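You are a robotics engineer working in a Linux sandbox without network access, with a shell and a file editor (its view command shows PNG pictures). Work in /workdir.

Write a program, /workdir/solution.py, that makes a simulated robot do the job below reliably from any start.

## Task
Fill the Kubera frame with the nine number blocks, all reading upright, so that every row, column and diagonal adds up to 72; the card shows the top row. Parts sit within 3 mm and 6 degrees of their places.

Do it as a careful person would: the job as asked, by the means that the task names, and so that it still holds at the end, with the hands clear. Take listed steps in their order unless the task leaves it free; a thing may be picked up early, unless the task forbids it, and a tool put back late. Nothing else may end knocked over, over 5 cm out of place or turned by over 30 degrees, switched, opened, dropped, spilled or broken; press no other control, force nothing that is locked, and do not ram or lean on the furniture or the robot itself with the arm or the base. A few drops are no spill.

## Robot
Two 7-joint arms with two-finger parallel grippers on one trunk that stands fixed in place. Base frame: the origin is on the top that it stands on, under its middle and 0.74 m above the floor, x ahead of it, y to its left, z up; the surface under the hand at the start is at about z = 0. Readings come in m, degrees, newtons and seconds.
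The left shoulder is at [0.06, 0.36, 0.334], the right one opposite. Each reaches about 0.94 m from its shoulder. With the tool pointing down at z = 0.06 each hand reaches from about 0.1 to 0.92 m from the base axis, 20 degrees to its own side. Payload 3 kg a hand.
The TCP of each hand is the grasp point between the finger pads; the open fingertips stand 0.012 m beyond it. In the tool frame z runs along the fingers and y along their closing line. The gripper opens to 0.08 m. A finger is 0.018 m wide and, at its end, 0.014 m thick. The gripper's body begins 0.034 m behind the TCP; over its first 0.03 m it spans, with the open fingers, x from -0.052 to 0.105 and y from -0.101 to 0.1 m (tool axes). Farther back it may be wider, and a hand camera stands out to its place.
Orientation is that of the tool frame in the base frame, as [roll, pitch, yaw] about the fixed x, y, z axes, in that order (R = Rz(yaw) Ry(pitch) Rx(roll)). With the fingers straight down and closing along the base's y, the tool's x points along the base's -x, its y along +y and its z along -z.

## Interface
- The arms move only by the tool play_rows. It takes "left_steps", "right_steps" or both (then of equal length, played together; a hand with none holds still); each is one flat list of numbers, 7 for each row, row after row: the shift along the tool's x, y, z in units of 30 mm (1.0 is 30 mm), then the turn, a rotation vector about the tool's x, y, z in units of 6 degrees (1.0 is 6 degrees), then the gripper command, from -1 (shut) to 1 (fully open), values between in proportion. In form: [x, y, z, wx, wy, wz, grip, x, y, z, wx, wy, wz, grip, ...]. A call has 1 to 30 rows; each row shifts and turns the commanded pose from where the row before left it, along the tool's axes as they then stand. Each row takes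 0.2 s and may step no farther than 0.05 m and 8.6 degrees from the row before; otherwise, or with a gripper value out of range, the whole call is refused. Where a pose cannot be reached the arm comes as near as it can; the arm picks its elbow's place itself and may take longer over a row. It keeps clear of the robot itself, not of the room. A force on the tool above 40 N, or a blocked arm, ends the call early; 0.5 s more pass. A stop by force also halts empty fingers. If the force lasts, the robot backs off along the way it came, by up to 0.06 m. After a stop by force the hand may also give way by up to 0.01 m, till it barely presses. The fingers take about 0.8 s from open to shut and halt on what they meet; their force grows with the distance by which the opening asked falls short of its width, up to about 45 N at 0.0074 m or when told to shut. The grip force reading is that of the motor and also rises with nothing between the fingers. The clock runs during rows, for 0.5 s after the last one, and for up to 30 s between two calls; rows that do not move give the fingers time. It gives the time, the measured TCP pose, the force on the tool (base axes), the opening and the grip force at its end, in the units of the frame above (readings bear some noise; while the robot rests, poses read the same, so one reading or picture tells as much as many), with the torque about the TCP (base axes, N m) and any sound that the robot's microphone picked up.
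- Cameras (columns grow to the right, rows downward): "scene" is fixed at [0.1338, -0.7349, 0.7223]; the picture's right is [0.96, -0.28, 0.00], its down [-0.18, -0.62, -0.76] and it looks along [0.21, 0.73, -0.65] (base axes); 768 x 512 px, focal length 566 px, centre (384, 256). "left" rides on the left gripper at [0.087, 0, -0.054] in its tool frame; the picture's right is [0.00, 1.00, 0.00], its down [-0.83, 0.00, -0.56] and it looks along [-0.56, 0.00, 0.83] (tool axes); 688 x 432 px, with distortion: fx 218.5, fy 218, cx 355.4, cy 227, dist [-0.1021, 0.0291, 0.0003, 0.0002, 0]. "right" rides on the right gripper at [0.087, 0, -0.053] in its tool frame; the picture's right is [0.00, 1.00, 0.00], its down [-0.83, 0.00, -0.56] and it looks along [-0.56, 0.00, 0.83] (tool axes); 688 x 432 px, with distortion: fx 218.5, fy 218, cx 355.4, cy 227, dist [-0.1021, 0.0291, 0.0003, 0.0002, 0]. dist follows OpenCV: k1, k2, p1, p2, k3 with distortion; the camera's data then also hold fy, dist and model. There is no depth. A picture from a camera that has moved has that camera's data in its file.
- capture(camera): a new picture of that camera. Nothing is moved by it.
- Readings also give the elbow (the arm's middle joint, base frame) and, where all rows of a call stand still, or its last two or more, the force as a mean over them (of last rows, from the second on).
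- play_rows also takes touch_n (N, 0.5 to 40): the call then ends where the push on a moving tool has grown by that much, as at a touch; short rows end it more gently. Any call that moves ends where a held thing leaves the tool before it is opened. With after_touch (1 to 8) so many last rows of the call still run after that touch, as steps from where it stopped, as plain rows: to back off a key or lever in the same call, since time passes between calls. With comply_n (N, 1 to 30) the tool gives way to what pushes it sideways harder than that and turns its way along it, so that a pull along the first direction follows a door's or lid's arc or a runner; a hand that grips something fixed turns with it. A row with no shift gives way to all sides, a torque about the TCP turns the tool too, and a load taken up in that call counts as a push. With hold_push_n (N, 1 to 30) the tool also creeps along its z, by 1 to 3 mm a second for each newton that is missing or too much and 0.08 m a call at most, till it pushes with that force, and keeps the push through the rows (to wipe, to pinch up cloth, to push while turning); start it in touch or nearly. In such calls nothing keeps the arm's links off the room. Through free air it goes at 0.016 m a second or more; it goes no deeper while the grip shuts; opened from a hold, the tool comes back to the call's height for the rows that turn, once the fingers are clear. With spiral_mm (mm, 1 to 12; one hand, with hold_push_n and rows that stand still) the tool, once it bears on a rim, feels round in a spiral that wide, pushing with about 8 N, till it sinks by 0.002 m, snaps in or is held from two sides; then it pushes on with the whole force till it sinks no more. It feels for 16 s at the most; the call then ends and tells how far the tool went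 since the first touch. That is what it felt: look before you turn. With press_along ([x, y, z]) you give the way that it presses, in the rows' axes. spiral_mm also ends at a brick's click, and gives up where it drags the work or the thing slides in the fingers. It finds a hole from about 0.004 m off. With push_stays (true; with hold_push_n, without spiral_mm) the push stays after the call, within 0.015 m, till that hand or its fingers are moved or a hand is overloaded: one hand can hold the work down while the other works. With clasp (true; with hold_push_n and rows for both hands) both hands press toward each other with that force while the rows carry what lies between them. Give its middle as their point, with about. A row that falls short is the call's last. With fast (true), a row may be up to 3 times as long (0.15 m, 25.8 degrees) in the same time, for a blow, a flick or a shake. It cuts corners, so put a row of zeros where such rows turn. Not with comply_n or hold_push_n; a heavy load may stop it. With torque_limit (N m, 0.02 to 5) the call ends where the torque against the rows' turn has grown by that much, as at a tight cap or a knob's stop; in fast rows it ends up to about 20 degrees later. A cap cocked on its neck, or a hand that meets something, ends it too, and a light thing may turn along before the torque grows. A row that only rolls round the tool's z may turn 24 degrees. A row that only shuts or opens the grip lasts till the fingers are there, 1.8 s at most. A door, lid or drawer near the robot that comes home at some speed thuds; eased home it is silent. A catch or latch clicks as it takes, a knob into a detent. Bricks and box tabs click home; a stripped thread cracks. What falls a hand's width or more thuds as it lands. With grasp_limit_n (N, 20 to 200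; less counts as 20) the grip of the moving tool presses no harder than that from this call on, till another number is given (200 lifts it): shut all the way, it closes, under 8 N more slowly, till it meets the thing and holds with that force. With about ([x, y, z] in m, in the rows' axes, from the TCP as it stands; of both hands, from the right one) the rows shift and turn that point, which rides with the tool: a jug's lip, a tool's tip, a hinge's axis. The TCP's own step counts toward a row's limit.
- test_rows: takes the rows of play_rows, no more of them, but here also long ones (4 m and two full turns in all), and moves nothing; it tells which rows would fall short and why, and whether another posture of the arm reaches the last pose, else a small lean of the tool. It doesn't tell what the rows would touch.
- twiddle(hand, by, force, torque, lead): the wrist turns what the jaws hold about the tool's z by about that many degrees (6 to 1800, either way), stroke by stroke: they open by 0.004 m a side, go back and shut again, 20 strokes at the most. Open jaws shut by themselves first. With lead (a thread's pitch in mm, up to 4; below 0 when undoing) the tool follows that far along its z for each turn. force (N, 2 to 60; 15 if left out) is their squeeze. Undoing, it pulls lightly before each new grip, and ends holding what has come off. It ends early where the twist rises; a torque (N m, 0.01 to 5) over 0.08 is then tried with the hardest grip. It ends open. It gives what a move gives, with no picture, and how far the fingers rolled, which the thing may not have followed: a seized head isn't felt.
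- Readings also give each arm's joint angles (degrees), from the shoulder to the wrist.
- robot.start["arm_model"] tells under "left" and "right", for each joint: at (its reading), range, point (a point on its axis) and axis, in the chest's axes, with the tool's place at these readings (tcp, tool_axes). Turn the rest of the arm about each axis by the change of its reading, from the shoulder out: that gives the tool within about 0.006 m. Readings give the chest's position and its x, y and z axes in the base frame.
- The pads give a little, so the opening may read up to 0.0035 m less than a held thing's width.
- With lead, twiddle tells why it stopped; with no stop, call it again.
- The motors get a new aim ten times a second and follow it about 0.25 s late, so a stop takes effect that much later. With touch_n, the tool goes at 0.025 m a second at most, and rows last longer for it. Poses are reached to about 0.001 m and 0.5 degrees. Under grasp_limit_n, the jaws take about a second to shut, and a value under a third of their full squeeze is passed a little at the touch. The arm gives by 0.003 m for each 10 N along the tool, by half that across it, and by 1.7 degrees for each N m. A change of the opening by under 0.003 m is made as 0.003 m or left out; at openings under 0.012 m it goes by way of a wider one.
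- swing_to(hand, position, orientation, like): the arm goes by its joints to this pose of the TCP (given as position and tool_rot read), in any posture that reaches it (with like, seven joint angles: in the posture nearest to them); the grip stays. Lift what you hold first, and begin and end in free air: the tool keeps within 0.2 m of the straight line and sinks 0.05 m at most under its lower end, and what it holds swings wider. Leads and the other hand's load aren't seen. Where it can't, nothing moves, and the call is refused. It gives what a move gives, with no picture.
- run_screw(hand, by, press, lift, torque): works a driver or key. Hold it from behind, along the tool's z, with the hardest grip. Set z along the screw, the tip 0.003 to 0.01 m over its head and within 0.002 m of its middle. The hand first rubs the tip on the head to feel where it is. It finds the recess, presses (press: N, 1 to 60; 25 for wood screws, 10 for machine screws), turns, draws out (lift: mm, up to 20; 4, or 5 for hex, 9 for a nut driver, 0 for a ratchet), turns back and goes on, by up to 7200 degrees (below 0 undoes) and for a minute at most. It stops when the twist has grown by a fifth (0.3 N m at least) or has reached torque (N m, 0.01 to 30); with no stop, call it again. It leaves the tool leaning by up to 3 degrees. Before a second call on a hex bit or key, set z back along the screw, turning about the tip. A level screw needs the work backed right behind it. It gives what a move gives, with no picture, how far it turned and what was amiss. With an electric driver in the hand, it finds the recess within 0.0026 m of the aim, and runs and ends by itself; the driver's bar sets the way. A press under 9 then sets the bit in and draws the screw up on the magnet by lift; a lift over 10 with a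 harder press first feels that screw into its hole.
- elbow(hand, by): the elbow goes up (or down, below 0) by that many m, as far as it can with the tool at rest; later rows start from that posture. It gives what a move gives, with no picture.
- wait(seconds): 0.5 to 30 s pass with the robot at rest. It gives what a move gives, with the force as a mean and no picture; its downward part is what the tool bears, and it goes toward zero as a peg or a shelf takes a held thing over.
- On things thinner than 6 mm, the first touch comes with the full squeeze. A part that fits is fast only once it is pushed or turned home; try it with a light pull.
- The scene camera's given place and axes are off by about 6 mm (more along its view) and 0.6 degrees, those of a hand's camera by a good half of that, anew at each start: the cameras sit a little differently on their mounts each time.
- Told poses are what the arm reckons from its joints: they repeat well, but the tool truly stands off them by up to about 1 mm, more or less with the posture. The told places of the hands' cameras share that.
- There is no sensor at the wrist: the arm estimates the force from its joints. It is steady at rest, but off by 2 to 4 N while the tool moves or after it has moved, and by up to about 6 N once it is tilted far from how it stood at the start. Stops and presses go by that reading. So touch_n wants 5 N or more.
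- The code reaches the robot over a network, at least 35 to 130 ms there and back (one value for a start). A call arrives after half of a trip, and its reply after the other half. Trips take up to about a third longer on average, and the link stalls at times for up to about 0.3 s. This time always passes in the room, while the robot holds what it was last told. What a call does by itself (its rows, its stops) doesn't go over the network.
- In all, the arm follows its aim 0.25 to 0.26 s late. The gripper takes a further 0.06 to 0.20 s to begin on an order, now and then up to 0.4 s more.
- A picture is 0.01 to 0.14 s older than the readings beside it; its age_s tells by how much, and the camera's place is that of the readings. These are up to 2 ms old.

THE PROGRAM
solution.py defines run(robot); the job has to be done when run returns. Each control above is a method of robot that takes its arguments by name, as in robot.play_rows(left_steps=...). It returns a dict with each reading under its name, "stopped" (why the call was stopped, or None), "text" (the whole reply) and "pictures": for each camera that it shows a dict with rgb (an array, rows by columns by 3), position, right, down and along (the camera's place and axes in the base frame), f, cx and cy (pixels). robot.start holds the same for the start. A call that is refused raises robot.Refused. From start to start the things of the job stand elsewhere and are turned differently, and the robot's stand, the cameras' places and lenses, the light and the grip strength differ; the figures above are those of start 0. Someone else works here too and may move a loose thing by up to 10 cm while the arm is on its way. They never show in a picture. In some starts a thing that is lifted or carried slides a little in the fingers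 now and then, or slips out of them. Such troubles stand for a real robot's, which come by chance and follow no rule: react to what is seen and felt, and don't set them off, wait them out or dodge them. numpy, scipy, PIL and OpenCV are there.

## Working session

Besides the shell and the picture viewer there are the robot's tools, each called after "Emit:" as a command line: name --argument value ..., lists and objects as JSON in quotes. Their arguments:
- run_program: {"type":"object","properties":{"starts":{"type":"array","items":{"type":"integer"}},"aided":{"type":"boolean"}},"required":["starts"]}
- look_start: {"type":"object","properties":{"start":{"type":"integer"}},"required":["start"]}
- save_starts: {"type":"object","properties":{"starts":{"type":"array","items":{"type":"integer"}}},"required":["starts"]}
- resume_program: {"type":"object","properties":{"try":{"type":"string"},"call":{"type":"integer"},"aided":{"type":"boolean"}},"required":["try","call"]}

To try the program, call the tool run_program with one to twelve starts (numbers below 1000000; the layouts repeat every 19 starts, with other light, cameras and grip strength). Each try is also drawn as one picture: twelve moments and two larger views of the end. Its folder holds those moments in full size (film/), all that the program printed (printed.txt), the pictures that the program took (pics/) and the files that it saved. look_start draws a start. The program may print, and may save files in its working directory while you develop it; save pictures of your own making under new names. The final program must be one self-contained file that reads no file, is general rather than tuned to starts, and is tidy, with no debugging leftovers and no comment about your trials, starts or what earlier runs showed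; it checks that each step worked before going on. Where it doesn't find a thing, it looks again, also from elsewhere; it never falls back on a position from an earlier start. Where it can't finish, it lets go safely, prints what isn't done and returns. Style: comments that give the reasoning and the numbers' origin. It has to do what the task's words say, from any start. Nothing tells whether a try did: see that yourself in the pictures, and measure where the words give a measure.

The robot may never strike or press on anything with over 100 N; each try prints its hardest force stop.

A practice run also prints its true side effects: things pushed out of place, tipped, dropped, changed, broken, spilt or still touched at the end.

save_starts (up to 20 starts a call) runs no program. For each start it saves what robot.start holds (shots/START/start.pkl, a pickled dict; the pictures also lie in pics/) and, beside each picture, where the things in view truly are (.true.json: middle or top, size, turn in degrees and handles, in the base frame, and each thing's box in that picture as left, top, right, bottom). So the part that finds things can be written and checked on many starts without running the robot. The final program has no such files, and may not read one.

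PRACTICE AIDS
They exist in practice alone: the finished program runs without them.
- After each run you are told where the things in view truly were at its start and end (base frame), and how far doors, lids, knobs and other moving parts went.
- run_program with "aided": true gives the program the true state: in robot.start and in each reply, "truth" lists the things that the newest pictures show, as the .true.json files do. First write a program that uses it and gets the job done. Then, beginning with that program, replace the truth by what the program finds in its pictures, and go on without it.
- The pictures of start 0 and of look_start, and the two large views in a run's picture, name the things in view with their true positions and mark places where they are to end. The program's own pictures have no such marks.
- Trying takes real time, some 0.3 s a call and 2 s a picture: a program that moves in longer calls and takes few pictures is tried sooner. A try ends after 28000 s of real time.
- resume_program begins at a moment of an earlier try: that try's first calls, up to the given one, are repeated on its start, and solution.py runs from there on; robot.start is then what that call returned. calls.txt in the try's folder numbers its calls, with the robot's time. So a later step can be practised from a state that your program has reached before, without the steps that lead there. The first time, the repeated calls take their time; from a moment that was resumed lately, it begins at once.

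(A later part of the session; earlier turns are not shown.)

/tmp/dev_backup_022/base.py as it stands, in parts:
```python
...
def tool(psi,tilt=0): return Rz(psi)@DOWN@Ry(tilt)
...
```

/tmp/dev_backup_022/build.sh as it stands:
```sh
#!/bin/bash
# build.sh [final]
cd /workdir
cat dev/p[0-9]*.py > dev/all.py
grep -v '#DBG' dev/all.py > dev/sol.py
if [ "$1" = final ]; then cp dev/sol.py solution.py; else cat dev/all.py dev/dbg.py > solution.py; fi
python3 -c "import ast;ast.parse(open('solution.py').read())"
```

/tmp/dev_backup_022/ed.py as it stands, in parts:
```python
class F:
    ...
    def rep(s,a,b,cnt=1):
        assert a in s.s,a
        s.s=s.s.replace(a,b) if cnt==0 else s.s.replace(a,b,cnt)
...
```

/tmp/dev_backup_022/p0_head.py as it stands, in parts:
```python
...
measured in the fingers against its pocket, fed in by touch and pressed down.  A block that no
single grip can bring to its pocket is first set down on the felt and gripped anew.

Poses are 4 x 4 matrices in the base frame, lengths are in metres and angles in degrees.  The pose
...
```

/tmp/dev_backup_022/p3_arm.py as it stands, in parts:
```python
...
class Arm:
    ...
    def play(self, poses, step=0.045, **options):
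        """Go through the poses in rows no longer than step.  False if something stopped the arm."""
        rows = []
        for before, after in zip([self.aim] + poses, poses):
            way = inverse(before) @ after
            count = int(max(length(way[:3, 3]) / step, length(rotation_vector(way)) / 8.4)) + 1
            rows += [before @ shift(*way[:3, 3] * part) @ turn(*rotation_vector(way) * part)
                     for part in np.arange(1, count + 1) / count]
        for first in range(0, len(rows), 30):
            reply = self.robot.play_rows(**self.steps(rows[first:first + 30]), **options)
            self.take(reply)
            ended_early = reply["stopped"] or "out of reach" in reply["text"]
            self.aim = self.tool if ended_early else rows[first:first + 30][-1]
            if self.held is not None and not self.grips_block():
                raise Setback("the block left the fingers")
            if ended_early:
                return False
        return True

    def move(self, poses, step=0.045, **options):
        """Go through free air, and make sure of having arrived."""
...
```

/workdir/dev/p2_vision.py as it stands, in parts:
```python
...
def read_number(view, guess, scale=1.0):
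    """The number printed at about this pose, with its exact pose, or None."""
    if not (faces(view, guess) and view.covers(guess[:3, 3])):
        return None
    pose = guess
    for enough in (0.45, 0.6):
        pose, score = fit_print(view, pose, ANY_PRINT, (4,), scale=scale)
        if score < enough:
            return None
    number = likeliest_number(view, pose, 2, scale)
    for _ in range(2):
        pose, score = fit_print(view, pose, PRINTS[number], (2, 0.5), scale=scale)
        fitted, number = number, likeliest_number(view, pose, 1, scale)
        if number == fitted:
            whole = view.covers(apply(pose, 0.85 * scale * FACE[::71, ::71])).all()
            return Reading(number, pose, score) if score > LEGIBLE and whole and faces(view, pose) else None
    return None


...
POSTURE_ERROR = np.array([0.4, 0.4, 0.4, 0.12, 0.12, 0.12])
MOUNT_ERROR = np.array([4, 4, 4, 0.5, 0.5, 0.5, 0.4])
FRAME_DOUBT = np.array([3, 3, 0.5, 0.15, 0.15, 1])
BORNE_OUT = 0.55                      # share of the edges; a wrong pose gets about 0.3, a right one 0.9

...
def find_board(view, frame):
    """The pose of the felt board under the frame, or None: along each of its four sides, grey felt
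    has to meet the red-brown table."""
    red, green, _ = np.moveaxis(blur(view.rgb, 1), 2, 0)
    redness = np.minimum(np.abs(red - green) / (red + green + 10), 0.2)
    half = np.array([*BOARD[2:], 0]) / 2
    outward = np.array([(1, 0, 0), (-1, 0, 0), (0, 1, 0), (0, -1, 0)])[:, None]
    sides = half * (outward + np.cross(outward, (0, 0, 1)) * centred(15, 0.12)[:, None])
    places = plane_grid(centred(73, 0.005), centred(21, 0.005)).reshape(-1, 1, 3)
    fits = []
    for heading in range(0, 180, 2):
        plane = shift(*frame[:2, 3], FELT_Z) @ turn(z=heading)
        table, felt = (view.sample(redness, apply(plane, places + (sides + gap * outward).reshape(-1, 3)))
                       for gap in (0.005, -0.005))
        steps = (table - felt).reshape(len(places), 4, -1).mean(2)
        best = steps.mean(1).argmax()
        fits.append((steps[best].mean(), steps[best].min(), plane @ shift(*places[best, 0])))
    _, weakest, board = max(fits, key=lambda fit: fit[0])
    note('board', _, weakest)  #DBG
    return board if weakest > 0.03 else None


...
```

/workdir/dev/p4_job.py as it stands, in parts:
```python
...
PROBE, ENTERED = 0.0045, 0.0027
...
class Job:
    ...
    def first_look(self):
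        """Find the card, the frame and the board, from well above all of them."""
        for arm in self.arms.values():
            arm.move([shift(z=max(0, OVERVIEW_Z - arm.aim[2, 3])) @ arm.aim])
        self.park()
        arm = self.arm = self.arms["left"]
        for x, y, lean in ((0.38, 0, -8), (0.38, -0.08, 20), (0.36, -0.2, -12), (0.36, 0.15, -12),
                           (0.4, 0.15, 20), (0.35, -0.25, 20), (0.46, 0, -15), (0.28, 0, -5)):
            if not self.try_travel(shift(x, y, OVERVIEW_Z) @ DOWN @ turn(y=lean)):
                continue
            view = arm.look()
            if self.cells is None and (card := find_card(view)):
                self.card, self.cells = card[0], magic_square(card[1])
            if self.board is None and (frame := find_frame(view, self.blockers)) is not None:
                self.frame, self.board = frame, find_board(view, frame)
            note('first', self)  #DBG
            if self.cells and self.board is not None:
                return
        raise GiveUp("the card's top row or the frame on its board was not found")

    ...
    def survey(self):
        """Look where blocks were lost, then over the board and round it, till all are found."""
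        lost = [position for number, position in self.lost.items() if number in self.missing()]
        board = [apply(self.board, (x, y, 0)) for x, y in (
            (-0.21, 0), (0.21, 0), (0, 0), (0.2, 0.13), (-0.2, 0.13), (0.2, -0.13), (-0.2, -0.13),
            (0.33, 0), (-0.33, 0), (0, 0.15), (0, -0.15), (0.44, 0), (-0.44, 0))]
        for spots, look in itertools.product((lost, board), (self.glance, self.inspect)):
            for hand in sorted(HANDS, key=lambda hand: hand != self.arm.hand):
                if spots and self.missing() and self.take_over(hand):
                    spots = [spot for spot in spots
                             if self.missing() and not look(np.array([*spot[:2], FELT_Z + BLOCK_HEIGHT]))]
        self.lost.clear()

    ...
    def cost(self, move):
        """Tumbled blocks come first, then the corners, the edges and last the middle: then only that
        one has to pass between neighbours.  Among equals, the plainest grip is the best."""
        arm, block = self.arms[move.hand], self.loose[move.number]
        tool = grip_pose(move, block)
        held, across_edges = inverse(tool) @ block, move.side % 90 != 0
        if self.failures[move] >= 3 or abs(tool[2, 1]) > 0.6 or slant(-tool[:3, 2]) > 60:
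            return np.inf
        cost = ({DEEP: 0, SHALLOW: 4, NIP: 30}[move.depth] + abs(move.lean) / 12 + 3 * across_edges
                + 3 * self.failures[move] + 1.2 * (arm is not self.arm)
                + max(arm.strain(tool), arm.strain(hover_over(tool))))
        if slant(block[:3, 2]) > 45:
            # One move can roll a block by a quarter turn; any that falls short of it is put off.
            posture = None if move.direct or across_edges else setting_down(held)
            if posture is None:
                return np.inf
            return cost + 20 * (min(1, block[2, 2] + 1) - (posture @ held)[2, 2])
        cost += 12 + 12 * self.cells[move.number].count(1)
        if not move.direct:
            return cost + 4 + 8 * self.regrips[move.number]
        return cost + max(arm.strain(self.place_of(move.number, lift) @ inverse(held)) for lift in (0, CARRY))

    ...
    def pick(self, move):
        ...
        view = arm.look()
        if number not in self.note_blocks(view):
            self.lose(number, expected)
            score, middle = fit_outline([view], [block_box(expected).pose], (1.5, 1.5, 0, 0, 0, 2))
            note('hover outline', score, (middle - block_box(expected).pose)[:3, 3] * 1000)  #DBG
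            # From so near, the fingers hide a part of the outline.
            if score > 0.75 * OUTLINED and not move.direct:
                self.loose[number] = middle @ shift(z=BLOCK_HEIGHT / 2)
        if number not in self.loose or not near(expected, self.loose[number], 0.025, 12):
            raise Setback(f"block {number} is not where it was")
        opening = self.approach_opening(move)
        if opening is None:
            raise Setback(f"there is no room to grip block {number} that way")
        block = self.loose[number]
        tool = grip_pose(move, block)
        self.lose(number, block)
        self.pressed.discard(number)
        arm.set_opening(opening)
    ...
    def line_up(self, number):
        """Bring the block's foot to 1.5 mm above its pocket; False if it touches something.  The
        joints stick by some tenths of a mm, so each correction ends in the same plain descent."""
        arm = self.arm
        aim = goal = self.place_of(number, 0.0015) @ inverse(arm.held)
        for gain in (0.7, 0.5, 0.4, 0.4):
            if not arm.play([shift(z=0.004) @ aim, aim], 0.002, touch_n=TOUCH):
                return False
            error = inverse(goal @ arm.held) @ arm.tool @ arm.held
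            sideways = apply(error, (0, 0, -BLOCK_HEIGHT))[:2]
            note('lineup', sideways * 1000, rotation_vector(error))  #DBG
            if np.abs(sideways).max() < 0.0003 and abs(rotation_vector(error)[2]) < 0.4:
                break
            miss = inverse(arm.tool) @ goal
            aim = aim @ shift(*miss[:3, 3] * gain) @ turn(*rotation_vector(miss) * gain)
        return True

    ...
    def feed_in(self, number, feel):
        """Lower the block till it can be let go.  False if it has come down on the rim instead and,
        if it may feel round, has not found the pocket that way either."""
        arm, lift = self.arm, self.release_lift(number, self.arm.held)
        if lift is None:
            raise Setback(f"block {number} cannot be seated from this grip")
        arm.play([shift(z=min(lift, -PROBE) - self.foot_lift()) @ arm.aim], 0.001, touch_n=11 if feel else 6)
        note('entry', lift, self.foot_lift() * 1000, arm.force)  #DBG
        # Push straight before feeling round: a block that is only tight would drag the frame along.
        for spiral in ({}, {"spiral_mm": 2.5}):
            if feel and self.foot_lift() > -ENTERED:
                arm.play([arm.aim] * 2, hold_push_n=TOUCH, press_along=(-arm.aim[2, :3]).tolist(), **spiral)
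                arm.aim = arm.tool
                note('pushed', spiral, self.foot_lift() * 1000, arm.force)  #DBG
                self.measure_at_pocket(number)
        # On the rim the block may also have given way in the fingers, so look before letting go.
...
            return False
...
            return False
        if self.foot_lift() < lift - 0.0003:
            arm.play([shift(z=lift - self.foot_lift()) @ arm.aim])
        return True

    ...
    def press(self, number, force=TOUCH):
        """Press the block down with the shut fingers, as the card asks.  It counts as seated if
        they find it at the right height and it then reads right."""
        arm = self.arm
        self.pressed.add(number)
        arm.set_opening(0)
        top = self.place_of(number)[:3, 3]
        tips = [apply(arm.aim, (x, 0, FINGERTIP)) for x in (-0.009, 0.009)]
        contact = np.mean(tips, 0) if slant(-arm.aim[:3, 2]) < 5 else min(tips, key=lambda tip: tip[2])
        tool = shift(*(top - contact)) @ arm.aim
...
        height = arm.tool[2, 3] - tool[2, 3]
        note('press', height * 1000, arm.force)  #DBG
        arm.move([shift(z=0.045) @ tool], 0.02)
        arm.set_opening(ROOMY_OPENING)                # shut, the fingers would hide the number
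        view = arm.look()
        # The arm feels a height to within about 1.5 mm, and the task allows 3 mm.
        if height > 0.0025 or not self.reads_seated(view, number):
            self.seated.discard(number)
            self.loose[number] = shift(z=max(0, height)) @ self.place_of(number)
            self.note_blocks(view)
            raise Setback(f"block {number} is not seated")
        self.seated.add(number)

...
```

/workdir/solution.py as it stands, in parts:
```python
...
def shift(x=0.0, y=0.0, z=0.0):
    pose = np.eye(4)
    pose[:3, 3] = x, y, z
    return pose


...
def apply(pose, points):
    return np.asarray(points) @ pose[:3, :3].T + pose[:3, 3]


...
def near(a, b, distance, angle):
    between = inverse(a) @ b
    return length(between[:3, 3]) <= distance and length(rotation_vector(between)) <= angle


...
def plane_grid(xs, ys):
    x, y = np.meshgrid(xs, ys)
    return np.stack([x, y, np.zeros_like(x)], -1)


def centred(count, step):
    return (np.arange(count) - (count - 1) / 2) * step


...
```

```bash
cd /workdir/dev; cat > /tmp/e.py <<'EOF'
from ed import F
with F('p0_head.py') as f:
    f.rep("""single grip can bring to its pocket is first set down on the felt and gripped anew.
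""","""single grip can bring to its pocket is first set down on the felt and gripped anew.  One that slips
or is moved is searched for, and rolled face up if it has tumbled.
""")
    f.rep("OTHER","OTHER") if False else None
with F('p2_vision.py') as f:
    f.rep("""    pose = guess
    for enough in (0.45, 0.6):
""","""    pose = guess
    for enough in (0.45, 0.6):                           # loose bounds, just to drop hopeless guesses early
""")
    f.rep("""    places = plane_grid(centred(73, 0.005), centred(21, 0.005)).reshape(-1, 1, 3)
""","""    # Without hanging over much, the frame can lie 0.18 m along and 0.05 m across from the middle.
    places = plane_grid(centred(73, 0.005), centred(21, 0.005)).reshape(-1, 1, 3)
""")
    f.rep("    return board if weakest > 0.03 else None\n","    return board if weakest > 0.03 else None             # from felt to table the step is about 0.1\n")
    f.rep("""    The mount's error turns with the hand while the frame stays, which tells the two apart.\"\"\"""",
          """    The mount's error turns with the hand while the frame stays, which tells the two apart.  Also
    gives the misfit: the largest correction as a multiple of its expected size.\"\"\"""")
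    f.rep("""FRAME_DOUBT = np.array([3, 3, 0.5, 0.15, 0.15, 1])
""","""FRAME_DOUBT = np.array([3, 3, 0.5, 0.15, 0.15, 1])        # it may slide on the felt, but stays flat
""")
    f.rep("MOUNT_ERROR = np.array([4, 4, 4, 0.5, 0.5, 0.5, 0.4])\n","MOUNT_ERROR = np.array([4, 4, 4, 0.5, 0.5, 0.5, 0.4])     # a little over what the data sheet tells\n")
with F('p3_arm.py') as f:
    f.rep('''        """Go through the poses in rows no longer than step.  False if something stopped the arm."""
''','''        """Go through the poses in rows no longer than step; the robot takes 30 rows a call, of up to
        0.05 m and 8.6 degrees.  False if something stopped the arm."""
''')
with F('p4_job.py') as f:
    f.rep('{"spiral_mm": 2.5}','{"spiral_mm": 2}')
    f.rep("""        for x, y, lean in ((0.38, 0, -8)""","""        # From over the middle of the reach first, then from either side, looking ahead or down.
        for x, y, lean in ((0.38, 0, -8)""")
    f.rep("""        board = [apply(self.board, (x, y, 0)) for x, y in (
""","""        # A view reads numbers some 0.15 m around its spot; the board's two ends are the likeliest.
        board = [apply(self.board, (x, y, 0)) for x, y in (
""")
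    f.rep("""        one has to pass between neighbours.  Among equals, the plainest grip is the best.\"\"\"""",
          """        one has to pass between neighbours.  These ranks lie 12 apart; within a rank, the plainest
        grip is the best, and each failure counts against a move.\"\"\"""")
    f.rep("""        if self.failures[move] >= 3 or abs(tool[2, 1])""","""        # With its closing line or its fingers much askew, the gripper's body would meet the table.
        if self.failures[move] >= 3 or abs(tool[2, 1])""")
    f.rep("""        if number not in self.loose or not near(expected, self.loose[number], 0.025, 12):
""","""        # A small change is simply followed; after a large one, another move may be the right one.
        if number not in self.loose or not near(expected, self.loose[number], 0.025, 12):
""")
    f.rep("""            if np.abs(sideways).max() < 0.0003 and""","""            # Together these use up the pocket's 0.5 mm of play at a corner.
            if np.abs(sideways).max() < 0.0003 and""")
    f.rep("""        arm.play([shift(z=min(lift, -PROBE)""","""        # The first try stops at the lightest touch that can be told; later ones allow for rubbing.
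        arm.play([shift(z=min(lift, -PROBE)""")
    f.rep("""        tips = [apply(arm.aim""","""        # Leaning, the 18 mm wide fingertips meet the block with their lower edge.
        tips = [apply(arm.aim""")
EOF
PYTHONPATH=. python3 /tmp/e.py; bash build.sh final; python3 unused.py; cd ..; awk 'length>110{print FNR": "$0}' solution.py; grep -n "note(\|DBG\|Recorder\|truth\|open(" solution.py; grep -n -i "trial\|earlier\|start [0-9]\| run " solution.py; wc -l solution.py; sed -n '/    # ----- handling a block/,$p' solution.py | sed -n '88,270p'
```

```text
undefined set()
1072:            # A reading from afar is rough, and replaces an earlier one only if the block has moved.
1673 solution.py
    def feed_in(self, number, feel):
        """Lower the block till it can be let go.  False if it has come down on the rim instead and,
        if it may feel round, has not found the pocket that way either."""
        arm, lift = self.arm, self.release_lift(number, self.arm.held)
        if lift is None:
            raise Setback(f"block {number} cannot be seated from this grip")
        # The first try stops at the lightest touch that can be told; later ones allow for rubbing.
        arm.play([shift(z=min(lift, -PROBE) - self.foot_lift()) @ arm.aim], 0.001, touch_n=11 if feel else 6)
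        # Push straight before feeling round: a block that is only tight would drag the frame along.
        for spiral in ({}, {"spiral_mm": 2}):
            if feel and self.foot_lift() > -ENTERED:
                arm.play([arm.aim] * 2, hold_push_n=TOUCH, press_along=(-arm.aim[2, :3]).tolist(), **spiral)
                arm.aim = arm.tool
                self.measure_at_pocket(number)
        # On the rim the block may also have given way in the fingers, so look before letting go.
        if self.foot_lift() > -ENTERED or not self.measure_held(arm.look(), number):
            return False
        if self.foot_lift() > -0.9 * ENTERED or slant((arm.tool @ arm.held)[:3, 2]) > 3:
            return False
        if self.foot_lift() < lift - 0.0003:
            arm.play([shift(z=lift - self.foot_lift()) @ arm.aim])
        return True

    def insert(self, number):
        """Put the held block into its pocket.  If it lands on the rim, lift it and measure anew."""
        arm = self.arm
        self.bring_over_pocket(number)
        for feel in (False, True, True, True):
            if self.line_up(number) and self.feed_in(number, feel):
                self.lose(number, self.place_of(number))
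                self.let_go(RELEASE_OPENING, 0.032)
                return
            arm.move([shift(z=max(0.003, 0.006 - self.foot_lift())) @ arm.aim], 0.003)
            if not self.measure_at_pocket(number):
                arm.move([self.lifted(arm.aim, arm.held)], 0.015)
                self.bring_over_pocket(number)
        raise Setback(f"block {number} does not enter its pocket")

    def let_go(self, opening, rise):
        arm = self.arm
        arm.held = None
        arm.set_opening(opening)
        way = hover_over(arm.aim)[:3, 3] - arm.aim[:3, 3]
        arm.move([shift(*way * rise / HOVER) @ arm.aim], 0.012)

    def press(self, number, force=TOUCH):
        """Press the block down with the shut fingers, as the card asks.  It counts as seated if
        they find it at the right height and it then reads right."""
        arm = self.arm
        self.pressed.add(number)
        arm.set_opening(0)
        top = self.place_of(number)[:3, 3]
        # Leaning, the 18 mm wide fingertips meet the block with their lower edge.
        tips = [apply(arm.aim, (x, 0, FINGERTIP)) for x in (-0.009, 0.009)]
        contact = np.mean(tips, 0) if slant(-arm.aim[:3, 2]) < 5 else min(tips, key=lambda tip: tip[2])
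        tool = shift(*(top - contact)) @ arm.aim
        if arm.play([shift(z=0.014) @ tool, shift(z=0.002) @ tool], 0.003, touch_n=force):
            arm.play([shift(z=-0.0035) @ tool], 0.0007, touch_n=force)
        height = arm.tool[2, 3] - tool[2, 3]
        arm.move([shift(z=0.045) @ tool], 0.02)
        arm.set_opening(ROOMY_OPENING)                # shut, the fingers would hide the number
        view = arm.look()
        # The arm feels a height to within about 1.5 mm, and the task allows 3 mm.
        if height > 0.0025 or not self.reads_seated(view, number):
            self.seated.discard(number)
            self.loose[number] = shift(z=max(0, height)) @ self.place_of(number)
            self.note_blocks(view)
            raise Setback(f"block {number} is not seated")
        self.seated.add(number)

    def fallen(self):
        """The blocks that have dropped into their own pockets, flat or wedged, and await a press."""
        wedged = {number for number, pose in self.loose.items()
                  if near(pose, self.place_of(number), 0.016, 22)}
        return (self.seated | wedged) - self.pressed

    def press_fallen(self, number):
        arm = self.arm
        self.pressed.add(number)
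        arm.set_opening(0)
        tools = [self.place_of(number) @ shift(z=0.045) @ turn(z=side) @ DOWN @ turn(y=lean)
                 for lean, side in itertools.product(SEATING_LEANS, range(0, 360, 90))]
        for tool in sorted(tools, key=arm.strain):
            low = shift(z=-0.03) @ tool
            if self.clear(arm, [low], number=number) and self.try_travel(tool, low):
                self.lose(number, self.place_of(number))
                self.press(number, 2 * TOUCH)
                break
        arm.set_opening(ROOMY_OPENING)

    def set_down(self, number):
        """Put the held block on free felt, or failing that right here, and see how it lies."""
        arm = self.arm
        self.regrips[number] += slant((arm.tool @ arm.held)[:3, 2]) < 45
        for tool in itertools.islice(self.resting_places(arm, number, arm.held), 60):
            if self.try_travel(self.lifted(tool, arm.held), tool):
                break
        self.lower_and_let_go(number)
        self.note_blocks(arm.look())

    def lower_and_let_go(self, number):
        """Lower the held block till it touches, slowly for the last 10 mm, and open."""
        arm = self.arm
        self.measure_held(arm.look(), number)
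        gap = clearance([block_box(arm.tool @ arm.held)], [GROUND])
        if arm.play([shift(z=min(0, 0.01 - gap)) @ arm.aim], 0.004, touch_n=TOUCH):
            arm.play([shift(z=-0.0125) @ arm.aim], 0.0012, touch_n=6)
        self.lose(number, arm.tool @ arm.held)
        self.let_go(min(FULL_OPENING, arm.opening + 2 * FINGER_GAPS[0]), HOVER)

    def recover(self):
        """After a setback: get the hand up and empty."""
        arm, number = self.arm, self.picked
        arm.aim = arm.tool
        if arm.grips_block():
            arm.play([self.lifted(arm.aim, arm.held)], 0.015)
            self.set_down(number)
            return
        if arm.held is not None:
            self.lose(number, arm.tool @ arm.held)
        opening = min(FULL_OPENING, arm.opening + 0.008) if arm.opening > 0.005 else 0
        try:
            self.let_go(opening, max(0.01, 0.11 - arm.aim[2, 3]))
        except Setback:
            self.park()
        arm.set_opening(FULL_OPENING)

    # ----- the whole

    def confirm(self):
        """A last look at the frame: keep as seated only what reads right in its pocket."""
        unseen = set(self.seated)
        view = self.refind_frame()
        for change in (0, 90, -90):
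            if change and unseen:
                view = self.look_at(self.frame[:3, 3], 0.2, self.arm.heading(self.arm.aim)[0] + change)
            unseen = {number for number in unseen if not (view and self.reads_seated(view, number))}
        for number in unseen:
            self.lose(number, self.place_of(number))
        return not unseen

    def search_afresh(self):
        """With no move in sight: forget the loose blocks and what has failed, and look for them all."""
        if self.seated or self.loose or self.failures:
            self.park()
            self.refind_frame()
        self.loose.clear()
        self.failures.clear()
        self.survey()

    def carry_out(self, move):
        self.pick(move)
        if move.direct:
            self.insert(move.number)
            self.press(move.number)
        else:
            self.set_down(move.number)

    def work(self):
        """One step a round.  A dozen rounds do the job; the rest are for second grips and setbacks."""
        upset, searches = False, 4
        for _ in range(80):
            move = None
            try:
                if upset:
                    self.recover()
                    upset = False
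                if self.cells is None or self.board is None:
                    self.first_look()
                elif self.missing() & set(self.lost):
                    self.survey()
                elif self.fallen():
                    self.press_fallen(min(self.fallen()))
                elif len(self.seated) == len(NUMBERS):
                    if self.confirm():
                        return
                elif move := self.choose():
                    self.carry_out(move)
                elif searches:
                    searches -= 1
                    self.search_afresh()
                else:
                    raise GiveUp("the other blocks cannot be found or reached")
```

Emit:
run_program --starts '[600000,600001,600002,600003,600004,600005,600006,600007,600008,600009]'

```text
start 600000: the program ran to its end; ended at 505 s after 324 calls; force stops 0; side effects: none; picture: runs/025_start600000/film.png
truly, at the start (base frame, m): kubera frame middle [0.374, -0.074, 0.021], turned 88.0 degrees; red number block middle [0.366, -0.312, 0.024], turned -68.0 degrees; white number block middle [0.253, 0.114, 0.024], turned 133.0 degrees; green number block middle [0.351, -0.246, 0.024], turned -88.0 degrees; blue number block middle [0.417, 0.137, 0.024], turned 82.0 degrees; yellow number block middle [0.209, -0.376, 0.02], turned 133.0 degrees; purple number block middle [0.351, 0.091, 0.024], turned -41.0 degrees; orange number block middle [0.454, -0.312, 0.024], turned -58.0 degrees; black number block middle [0.332, 0.169, 0.024], turned 153.0 degrees; pink number block middle [0.419, 0.06, 0.024], turned -102.0 degrees; number square card middle [0.603, -0.101, 0.133], turned -90.0 degrees; grey felt board middle [0.335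, -0.085, 0.005], turned -90.0 degrees
truly, at the end (base frame, m): kubera frame middle [0.374, -0.074, 0.021], turned 88.0 degrees; red number block middle [0.328, -0.129, 0.036], turned 89.0 degrees; white number block middle [0.33, -0.072, 0.036], turned 89.0 degrees; green number block middle [0.331, -0.015, 0.036], turned 88.0 degrees; blue number block middle [0.385, -0.131, 0.036], turned 88.0 degrees; yellow number block middle [0.387, -0.074, 0.036], turned 89.0 degrees; purple number block middle [0.388, -0.017, 0.036], turned 88.0 degrees; orange number block middle [0.442, -0.133, 0.036], turned 89.0 degrees; black number block middle [0.443, -0.076, 0.036], turned 88.0 degrees; pink number block middle [0.445, -0.019, 0.036], turned 89.0 degrees
The square is complete.

start 600001: the program ran to its end; ended at 591 s after 379 calls; force stops 0; side effects: none; picture: runs/025_start600001/film.png
truly, at the start (base frame, m): kubera frame middle [0.335, -0.085, 0.021], turned -90.0 degrees; red number block middle [0.359, -0.294, 0.024], turned -24.0 degrees; white number block middle [0.429, 0.206, 0.02], turned 47.0 degrees; green number block middle [0.457, -0.229, 0.024], turned -143.0 degrees; blue number block middle [0.417, 0.137, 0.024], turned 82.0 degrees; yellow number block middle [0.339, -0.371, 0.021], turned 30.0 degrees; purple number block middle [0.354, 0.09, 0.024], turned -160.0 degrees; orange number block middle [0.371, -0.223, 0.024], turned 48.0 degrees; black number block middle [0.206, 0.083, 0.024], turned 13.0 degrees; pink number block middle [0.419, 0.06, 0.024], turned -102.0 degrees; number square card middle [0.605, -0.083, 0.133], turned -88.0 degrees; grey felt board middle [0.335, -0.085, 0.005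], turned -90.0 degrees
truly, at the end (base frame, m): kubera frame middle [0.335, -0.085, 0.021], turned -90.0 degrees; red number block middle [0.38, -0.028, 0.036], turned -90.0 degrees; white number block middle [0.38, -0.085, 0.036], turned -90.0 degrees; green number block middle [0.38, -0.142, 0.036], turned -90.0 degrees; blue number block middle [0.323, -0.028, 0.036], turned -90.0 degrees; yellow number block middle [0.322, -0.085, 0.036], turned -90.0 degrees; purple number block middle [0.323, -0.142, 0.036], turned -90.0 degrees; orange number block middle [0.266, -0.028, 0.036], turned -90.0 degrees; black number block middle [0.266, -0.085, 0.036], turned -90.0 degrees; pink number block middle [0.266, -0.142, 0.036], turned -90.0 degrees
Setback: the block left the fingers.
Setback: the block left the fingers.
The square is complete.

start 600002: the program ran to its end; ended at 544 s after 367 calls; force stops 0; side effects: none; picture: runs/025_start600002/film.png
truly, at the start (base frame, m): kubera frame middle [0.335, -0.185, 0.021], turned -90.0 degrees; red number block middle [0.335, -0.407, 0.024], turned -6.0 degrees; white number block middle [0.24, 0.106, 0.02], turned -100.0 degrees; green number block middle [0.415, -0.404, 0.024], turned 50.0 degrees; blue number block middle [0.39, 0.043, 0.024], turned -54.0 degrees; yellow number block middle [0.213, -0.389, 0.024], turned -53.0 degrees; purple number block middle [0.337, -0.04, 0.024], turned -170.0 degrees; orange number block middle [0.351, -0.318, 0.024], turned 168.0 degrees; black number block middle [0.269, 0.015, 0.024], turned -66.0 degrees; pink number block middle [0.419, -0.04, 0.024], turned -102.0 degrees; number square card middle [0.593, -0.248, 0.133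], turned -94.0 degrees; grey felt board middle [0.335, -0.185, 0.005], turned -90.0 degrees
truly, at the end (base frame, m): kubera frame middle [0.335, -0.185, 0.021], turned -90.0 degrees; red number block middle [0.379, -0.128, 0.036], turned -90.0 degrees; white number block middle [0.38, -0.185, 0.036], turned -90.0 degrees; green number block middle [0.38, -0.242, 0.036], turned -90.0 degrees; blue number block middle [0.322, -0.128, 0.036], turned -90.0 degrees; yellow number block middle [0.323, -0.185, 0.036], turned -91.0 degrees; purple number block middle [0.323, -0.242, 0.036], turned -90.0 degrees; orange number block middle [0.266, -0.128, 0.036], turned -89.0 degrees; black number block middle [0.266, -0.185, 0.036], turned -89.0 degrees; pink number block middle [0.266, -0.242, 0.036], turned -89.0 degrees
Setback: the block left the fingers.
Setback: the block left the fingers.
Setback: the block left the fingers.
Setback: the block left the fingers.
Setback: the fingers did not close on block 24.
The square is complete.

start 600003: the program ran to its end; ended at 547 s after 345 calls; force stops 0; side effects: none; picture: runs/025_start600003/film.png
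truly, at the start (base frame, m): kubera frame middle [0.326, -0.188, 0.021], turned -90.0 degrees; red number block middle [0.394, -0.41, 0.024], turned -69.0 degrees; white number block middle [0.215, 0.033, 0.024], turned 81.0 degrees; green number block middle [0.408, -0.333, 0.024], turned 173.0 degrees; blue number block middle [0.36, 0.026, 0.024], turned 158.0 degrees; yellow number block middle [0.196, -0.475, 0.021], turned 42.0 degrees; purple number block middle [0.446, 0.03, 0.024], turned 42.0 degrees; orange number block middle [0.335, -0.325, 0.024], turned -60.0 degrees; black number block middle [0.364, 0.103, 0.019], turned 85.0 degrees; pink number block middle [0.43, -0.054, 0.024], turned 13.0 degrees; number square card middle [0.582, -0.228, 0.133], turned -92.0 degrees; grey felt board middle [0.326, -0.188, 0.005], turned -90.0 degrees
truly, at the end (base frame, m): kubera frame middle [0.326, -0.188, 0.021], turned -90.0 degrees; red number block middle [0.37, -0.131, 0.036], turned -90.0 degrees; white number block middle [0.37, -0.188, 0.036], turned -90.0 degrees; green number block middle [0.37, -0.245, 0.036], turned -90.0 degrees; blue number block middle [0.313, -0.131, 0.036], turned -90.0 degrees; yellow number block middle [0.314, -0.188, 0.036], turned -90.0 degrees; purple number block middle [0.314, -0.245, 0.036], turned -90.0 degrees; orange number block middle [0.257, -0.131, 0.036], turned -89.0 degrees; black number block middle [0.257, -0.188, 0.036], turned -89.0 degrees; pink number block middle [0.256, -0.245, 0.036], turned -90.0 degrees
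Setback: block 21 is not where it was.
Setback: block 26 cannot be read in the fingers.
Setback: the block left the fingers.
The square is complete.

start 600004: the program ran to its end; ended at 528 s after 345 calls; force stops 0; side effects: none; picture: runs/025_start600004/film.png
truly, at the start (base frame, m): kubera frame middle [0.285, -0.185, 0.021], turned -90.0 degrees; red number block middle [0.285, -0.407, 0.024], turned -6.0 degrees; white number block middle [0.136, -0.119, 0.02], turned 11.0 degrees; green number block middle [0.302, -0.325, 0.024], turned -69.0 degrees; blue number block middle [0.388, 0.042, 0.024], turned -151.0 degrees; yellow number block middle [0.213, -0.471, 0.02], turned 13.0 degrees; purple number block middle [0.283, -0.026, 0.024], turned 18.0 degrees; orange number block middle [0.366, -0.404, 0.024], turned -34.0 degrees; black number block middle [0.224, 0.016, 0.024], turned 91.0 degrees; pink number block middle [0.369, -0.04, 0.024], turned -102.0 degrees; number square card middle [0.566, -0.255, 0.133], turned -90.0 degrees; grey felt board middle [0.285, -0.185, 0.005], turned -90.0 degrees
truly, at the end (base frame, m): kubera frame middle [0.285, -0.185, 0.021], turned -90.0 degrees; red number block middle [0.33, -0.128, 0.036], turned -90.0 degrees; white number block middle [0.33, -0.185, 0.036], turned -90.0 degrees; green number block middle [0.33, -0.242, 0.036], turned -90.0 degrees; blue number block middle [0.273, -0.128, 0.036], turned -90.0 degrees; yellow number block middle [0.273, -0.185, 0.036], turned -90.0 degrees; purple number block middle [0.273, -0.242, 0.036], turned -90.0 degrees; orange number block middle [0.216, -0.128, 0.036], turned -90.0 degrees; black number block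 middle [0.216, -0.185, 0.036], turned -90.0 degrees; pink number block middle [0.216, -0.243, 0.036], turned -90.0 degrees
Setback: there is no room to grip block 25 that way.
The square is complete.

start 600005: the program ran to its end; ended at 400 s after 268 calls; force stops 0; side effects: none; picture: runs/025_start600005/film.png
truly, at the start (base frame, m): kubera frame middle [0.368, -0.073, 0.021], turned -90.0 degrees; red number block middle [0.321, -0.296, 0.024], turned -51.0 degrees; white number block middle [0.21, -0.144, 0.024], turned 105.0 degrees; green number block middle [0.434, -0.256, 0.024], turned -170.0 degrees; blue number block middle [0.383, 0.162, 0.024], turned 149.0 degrees; yellow number block middle [0.222, -0.256, 0.024], turned -98.0 degrees; purple number block middle [0.338, 0.077, 0.024], turned -170.0 degrees; orange number block middle [0.351, -0.213, 0.024], turned 140.0 degrees; black number block middle [0.223, 0.093, 0.024], turned -142.0 degrees; pink number block middle [0.405, 0.08, 0.024], turned 137.0 degrees; number square card middle [0.6, -0.035, 0.133], turned -88.0 degrees; grey felt board middle [0.336, -0.068, 0.005], turned -90.0 degrees
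truly, at the end (base frame, m): kubera frame middle [0.368, -0.073, 0.021], turned -90.0 degrees; red number block middle [0.413, -0.016, 0.036], turned -90.0 degrees; white number block middle [0.414, -0.073, 0.036], turned -90.0 degrees; green number block middle [0.414, -0.13, 0.036], turned -90.0 degrees; blue number block middle [0.356, -0.016, 0.036], turned -90.0 degrees; yellow number block middle [0.356, -0.073, 0.036], turned -90.0 degrees; purple number block middle [0.356, -0.13, 0.036], turned -90.0 degrees; orange number block middle [0.299, -0.016, 0.036], turned -90.0 degrees; black number block middle [0.299, -0.073, 0.036], turned -89.0 degrees; pink number block middle [0.299, -0.13, 0.036], turned -90.0 degrees
The square is complete.

start 600006: the program ran to its end; ended at 478 s after 316 calls; force stops 0; side effects: none; picture: runs/025_start600006/film.png
truly, at the start (base frame, m): kubera frame middle [0.335, 0.015, 0.021], turned -90.0 degrees; red number block middle [0.342, -0.149, 0.024], turned 64.0 degrees; white number block middle [0.274, -0.143, 0.024], turned -19.0 degrees; green number block middle [0.427, -0.135, 0.024], turned 91.0 degrees; blue number block middle [0.455, 0.224, 0.024], turned -167.0 degrees; yellow number block middle [0.367, -0.27, 0.02], turned -176.0 degrees; purple number block middle [0.365, 0.233, 0.024], turned -21.0 degrees; orange number block middle [0.454, -0.203, 0.024], turned -158.0 degrees; black number block middle [0.274, 0.274, 0.024], turned -52.0 degrees; pink number block middle [0.328, 0.144, 0.024], turned -78.0 degrees; number square card middle [0.593, 0.098, 0.133], turned -90.0 degrees; grey felt board middle [0.335, 0.015, 0.005], turned -90.0 degrees
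truly, at the end (base frame, m): kubera frame middle [0.335, 0.015, 0.021], turned -90.0 degrees; red number block middle [0.38, 0.072, 0.036], turned -91.0 degrees; white number block middle [0.38, 0.015, 0.036], turned -90.0 degrees; green number block middle [0.38, -0.042, 0.036], turned -90.0 degrees; blue number block middle [0.323, 0.071, 0.036], turned -90.0 degrees; yellow number block middle [0.322, 0.014, 0.036], turned -90.0 degrees; purple number block middle [0.323, -0.042, 0.036], turned -90.0 degrees; orange number block middle [0.266, 0.072, 0.036], turned -90.0 degrees; black number block middle [0.266, 0.015, 0.036], turned -89.0 degrees; pink number block middle [0.266, -0.042, 0.036], turned -90.0 degrees
Setback: the fingers did not close on block 27.
The square is complete.

start 600007: the program ran to its end; ended at 499 s after 321 calls; force stops 0; side effects: none; picture: runs/025_start600007/film.png
truly, at the start (base frame, m): kubera frame middle [0.335, -0.135, 0.021], turned -90.0 degrees; red number block middle [0.335, -0.357, 0.024], turned -6.0 degrees; green number block middle [0.458, -0.307, 0.024], turned 118.0 degrees; blue number block middle [0.448, 0.076, 0.024], turned 134.0 degrees; yellow number block middle [0.196, -0.271, 0.022], turned -95.0 degrees; purple number block middle [0.354, 0.009, 0.024], turned 66.0 degrees; orange number block middle [0.351, -0.273, 0.024], turned 165.0 degrees; black number block middle [0.308, 0.104, 0.024], turned -4.0 degrees; pink number block middle [0.419, 0.01, 0.024], turned -102.0 degrees; number square card middle [0.602, -0.123, 0.133], turned -90.0 degrees; grey felt board middle [0.335, -0.135, 0.005], turned -90.0 degrees
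truly, at the end (base frame, m): kubera frame middle [0.335, -0.135, 0.021], turned -90.0 degrees; red number block middle [0.38, -0.077, 0.036], turned -90.0 degrees; white number block middle [0.38, -0.135, 0.036], turned -90.0 degrees; green number block middle [0.38, -0.192, 0.036], turned -90.0 degrees; blue number block middle [0.323, -0.078, 0.036], turned -90.0 degrees; yellow number block middle [0.323, -0.135, 0.036], turned -90.0 degrees; purple number block middle [0.323, -0.192, 0.036], turned -90.0 degrees; orange number block middle [0.266, -0.078, 0.036], turned -90.0 degrees; black number block middle [0.266, -0.135, 0.036], turned -89.0 degrees; pink number block middle [0.266, -0.192, 0.036], turned -90.0 degrees
The square is complete.

start 600008: the program ran to its end; ended at 427 s after 284 calls; force stops 0; side effects: none; picture: runs/025_start600008/film.png
truly, at the start (base frame, m): kubera frame middle [0.285, -0.085, 0.021], turned -90.0 degrees; red number block middle [0.285, -0.307, 0.024], turned -6.0 degrees; white number block middle [0.203, 0.104, 0.024], turned 176.0 degrees; green number block middle [0.401, -0.26, 0.024], turned -32.0 degrees; blue number block middle [0.367, 0.137, 0.024], turned 82.0 degrees; yellow number block middle [0.402, -0.366, 0.021], turned 166.0 degrees; purple number block middle [0.266, 0.081, 0.024], turned 65.0 degrees; orange number block middle [0.31, -0.24, 0.024], turned -35.0 degrees; black number block middle [0.298, 0.181, 0.024], turned 42.0 degrees; pink number block middle [0.369, 0.06, 0.024], turned -102.0 degrees; number square card middle [0.56, -0.064, 0.133], turned -92.0 degrees; grey felt board middle [0.285, -0.085, 0.005], turned -90.0 degrees
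truly, at the end (base frame, m): kubera frame middle [0.285, -0.085, 0.021], turned -90.0 degrees; red number block middle [0.33, -0.028, 0.036], turned -90.0 degrees; white number block middle [0.33, -0.085, 0.036], turned -90.0 degrees; green number block middle [0.33, -0.142, 0.036], turned -90.0 degrees; blue number block middle [0.273, -0.028, 0.036], turned -90.0 degrees; yellow number block middle [0.273, -0.085, 0.036], turned -90.0 degrees; purple number block middle [0.273, -0.142, 0.036], turned -90.0 degrees; orange number block middle [0.216, -0.028, 0.036], turned -89.0 degrees; black number block middle [0.216, -0.085, 0.036], turned -90.0 degrees; pink number block middle [0.216, -0.142, 0.036], turned -90.0 degrees
The square is complete.

start 600009: the program ran to its end; ended at 466 s after 310 calls; force stops 0; side effects: none; picture: runs/025_start600009/film.png
truly, at the start (base frame, m): kubera frame middle [0.287, -0.078, 0.021], turned -91.0 degrees; red number block middle [0.374, -0.307, 0.024], turned 7.0 degrees; white number block middle [0.152, 0.114, 0.022], turned 169.0 degrees; green number block middle [0.365, -0.225, 0.024], turned 172.0 degrees; blue number block middle [0.401, 0.143, 0.024], turned 164.0 degrees; yellow number block middle [0.25, -0.307, 0.024], turned -75.0 degrees; purple number block middle [0.336, 0.118, 0.024], turned -89.0 degrees; orange number block middle [0.279, -0.223, 0.024], turned -81.0 degrees; black number block middle [0.14, 0.047, 0.02], turned -171.0 degrees; pink number block middle [0.375, 0.049, 0.024], turned -104.0 degrees; number square card middle [0.554, 0.011, 0.133], turned -90.0 degrees; grey felt board middle [0.287, -0.078, 0.005], turned -91.0 degrees; door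 lever middle [0.722, 0.762, 0.281], turned to -0.0 degrees (shut 0.0, open 40.0)
truly, at the end (base frame, m): kubera frame middle [0.287, -0.078, 0.021], turned -91.0 degrees; red number block middle [0.333, -0.022, 0.036], turned -91.0 degrees; white number block middle [0.332, -0.08, 0.036], turned -91.0 degrees; green number block middle [0.331, -0.136, 0.036], turned -91.0 degrees; blue number block middle [0.277, -0.021, 0.036], turned -92.0 degrees; yellow number block middle [0.275, -0.077, 0.036], turned -91.0 degrees; purple number block middle [0.273, -0.135, 0.036], turned -92.0 degrees; orange number block middle [0.22, -0.019, 0.036], turned -91.0 degrees; black number block middle [0.218, -0.076, 0.036], turned -91.0 degrees; pink number block middle [0.217, -0.133, 0.036], turned -92.0 degrees
truly, parts that move: door lever turns from 0 (shut) to 40 (open) degrees: -0 at the start, -0 to -0 on the way, -0 at the end
The square is complete.
```

```bash
cd /workdir; cmp solution.py dev/sol.py && echo "final build in place"; md5sum solution.py; ls runs | tail -3; ls runs/025_start600006 runs/025_start600006/film; ls runs/025_start600006/pics | wc -l; head -c 600 runs/025_start600006/printed.txt
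```

```text
final build in place
d533538cc3fd63dab9a5e710e61ab018  solution.py
025_start600007
025_start600008
025_start600009
runs/025_start600006:
calls.txt
film
film.png
pics
printed.txt
solution.py

runs/025_start600006/film:
00_0s.png
01_26s.png
02_53s.png
03_79s.png
04_103s.png
05_131s.png
06_165s.png
07_206s.png
08_257s.png
09_322s.png
10_406s.png
11_478s.png
154
Setback: the fingers did not close on block 27.
The square is complete.
```

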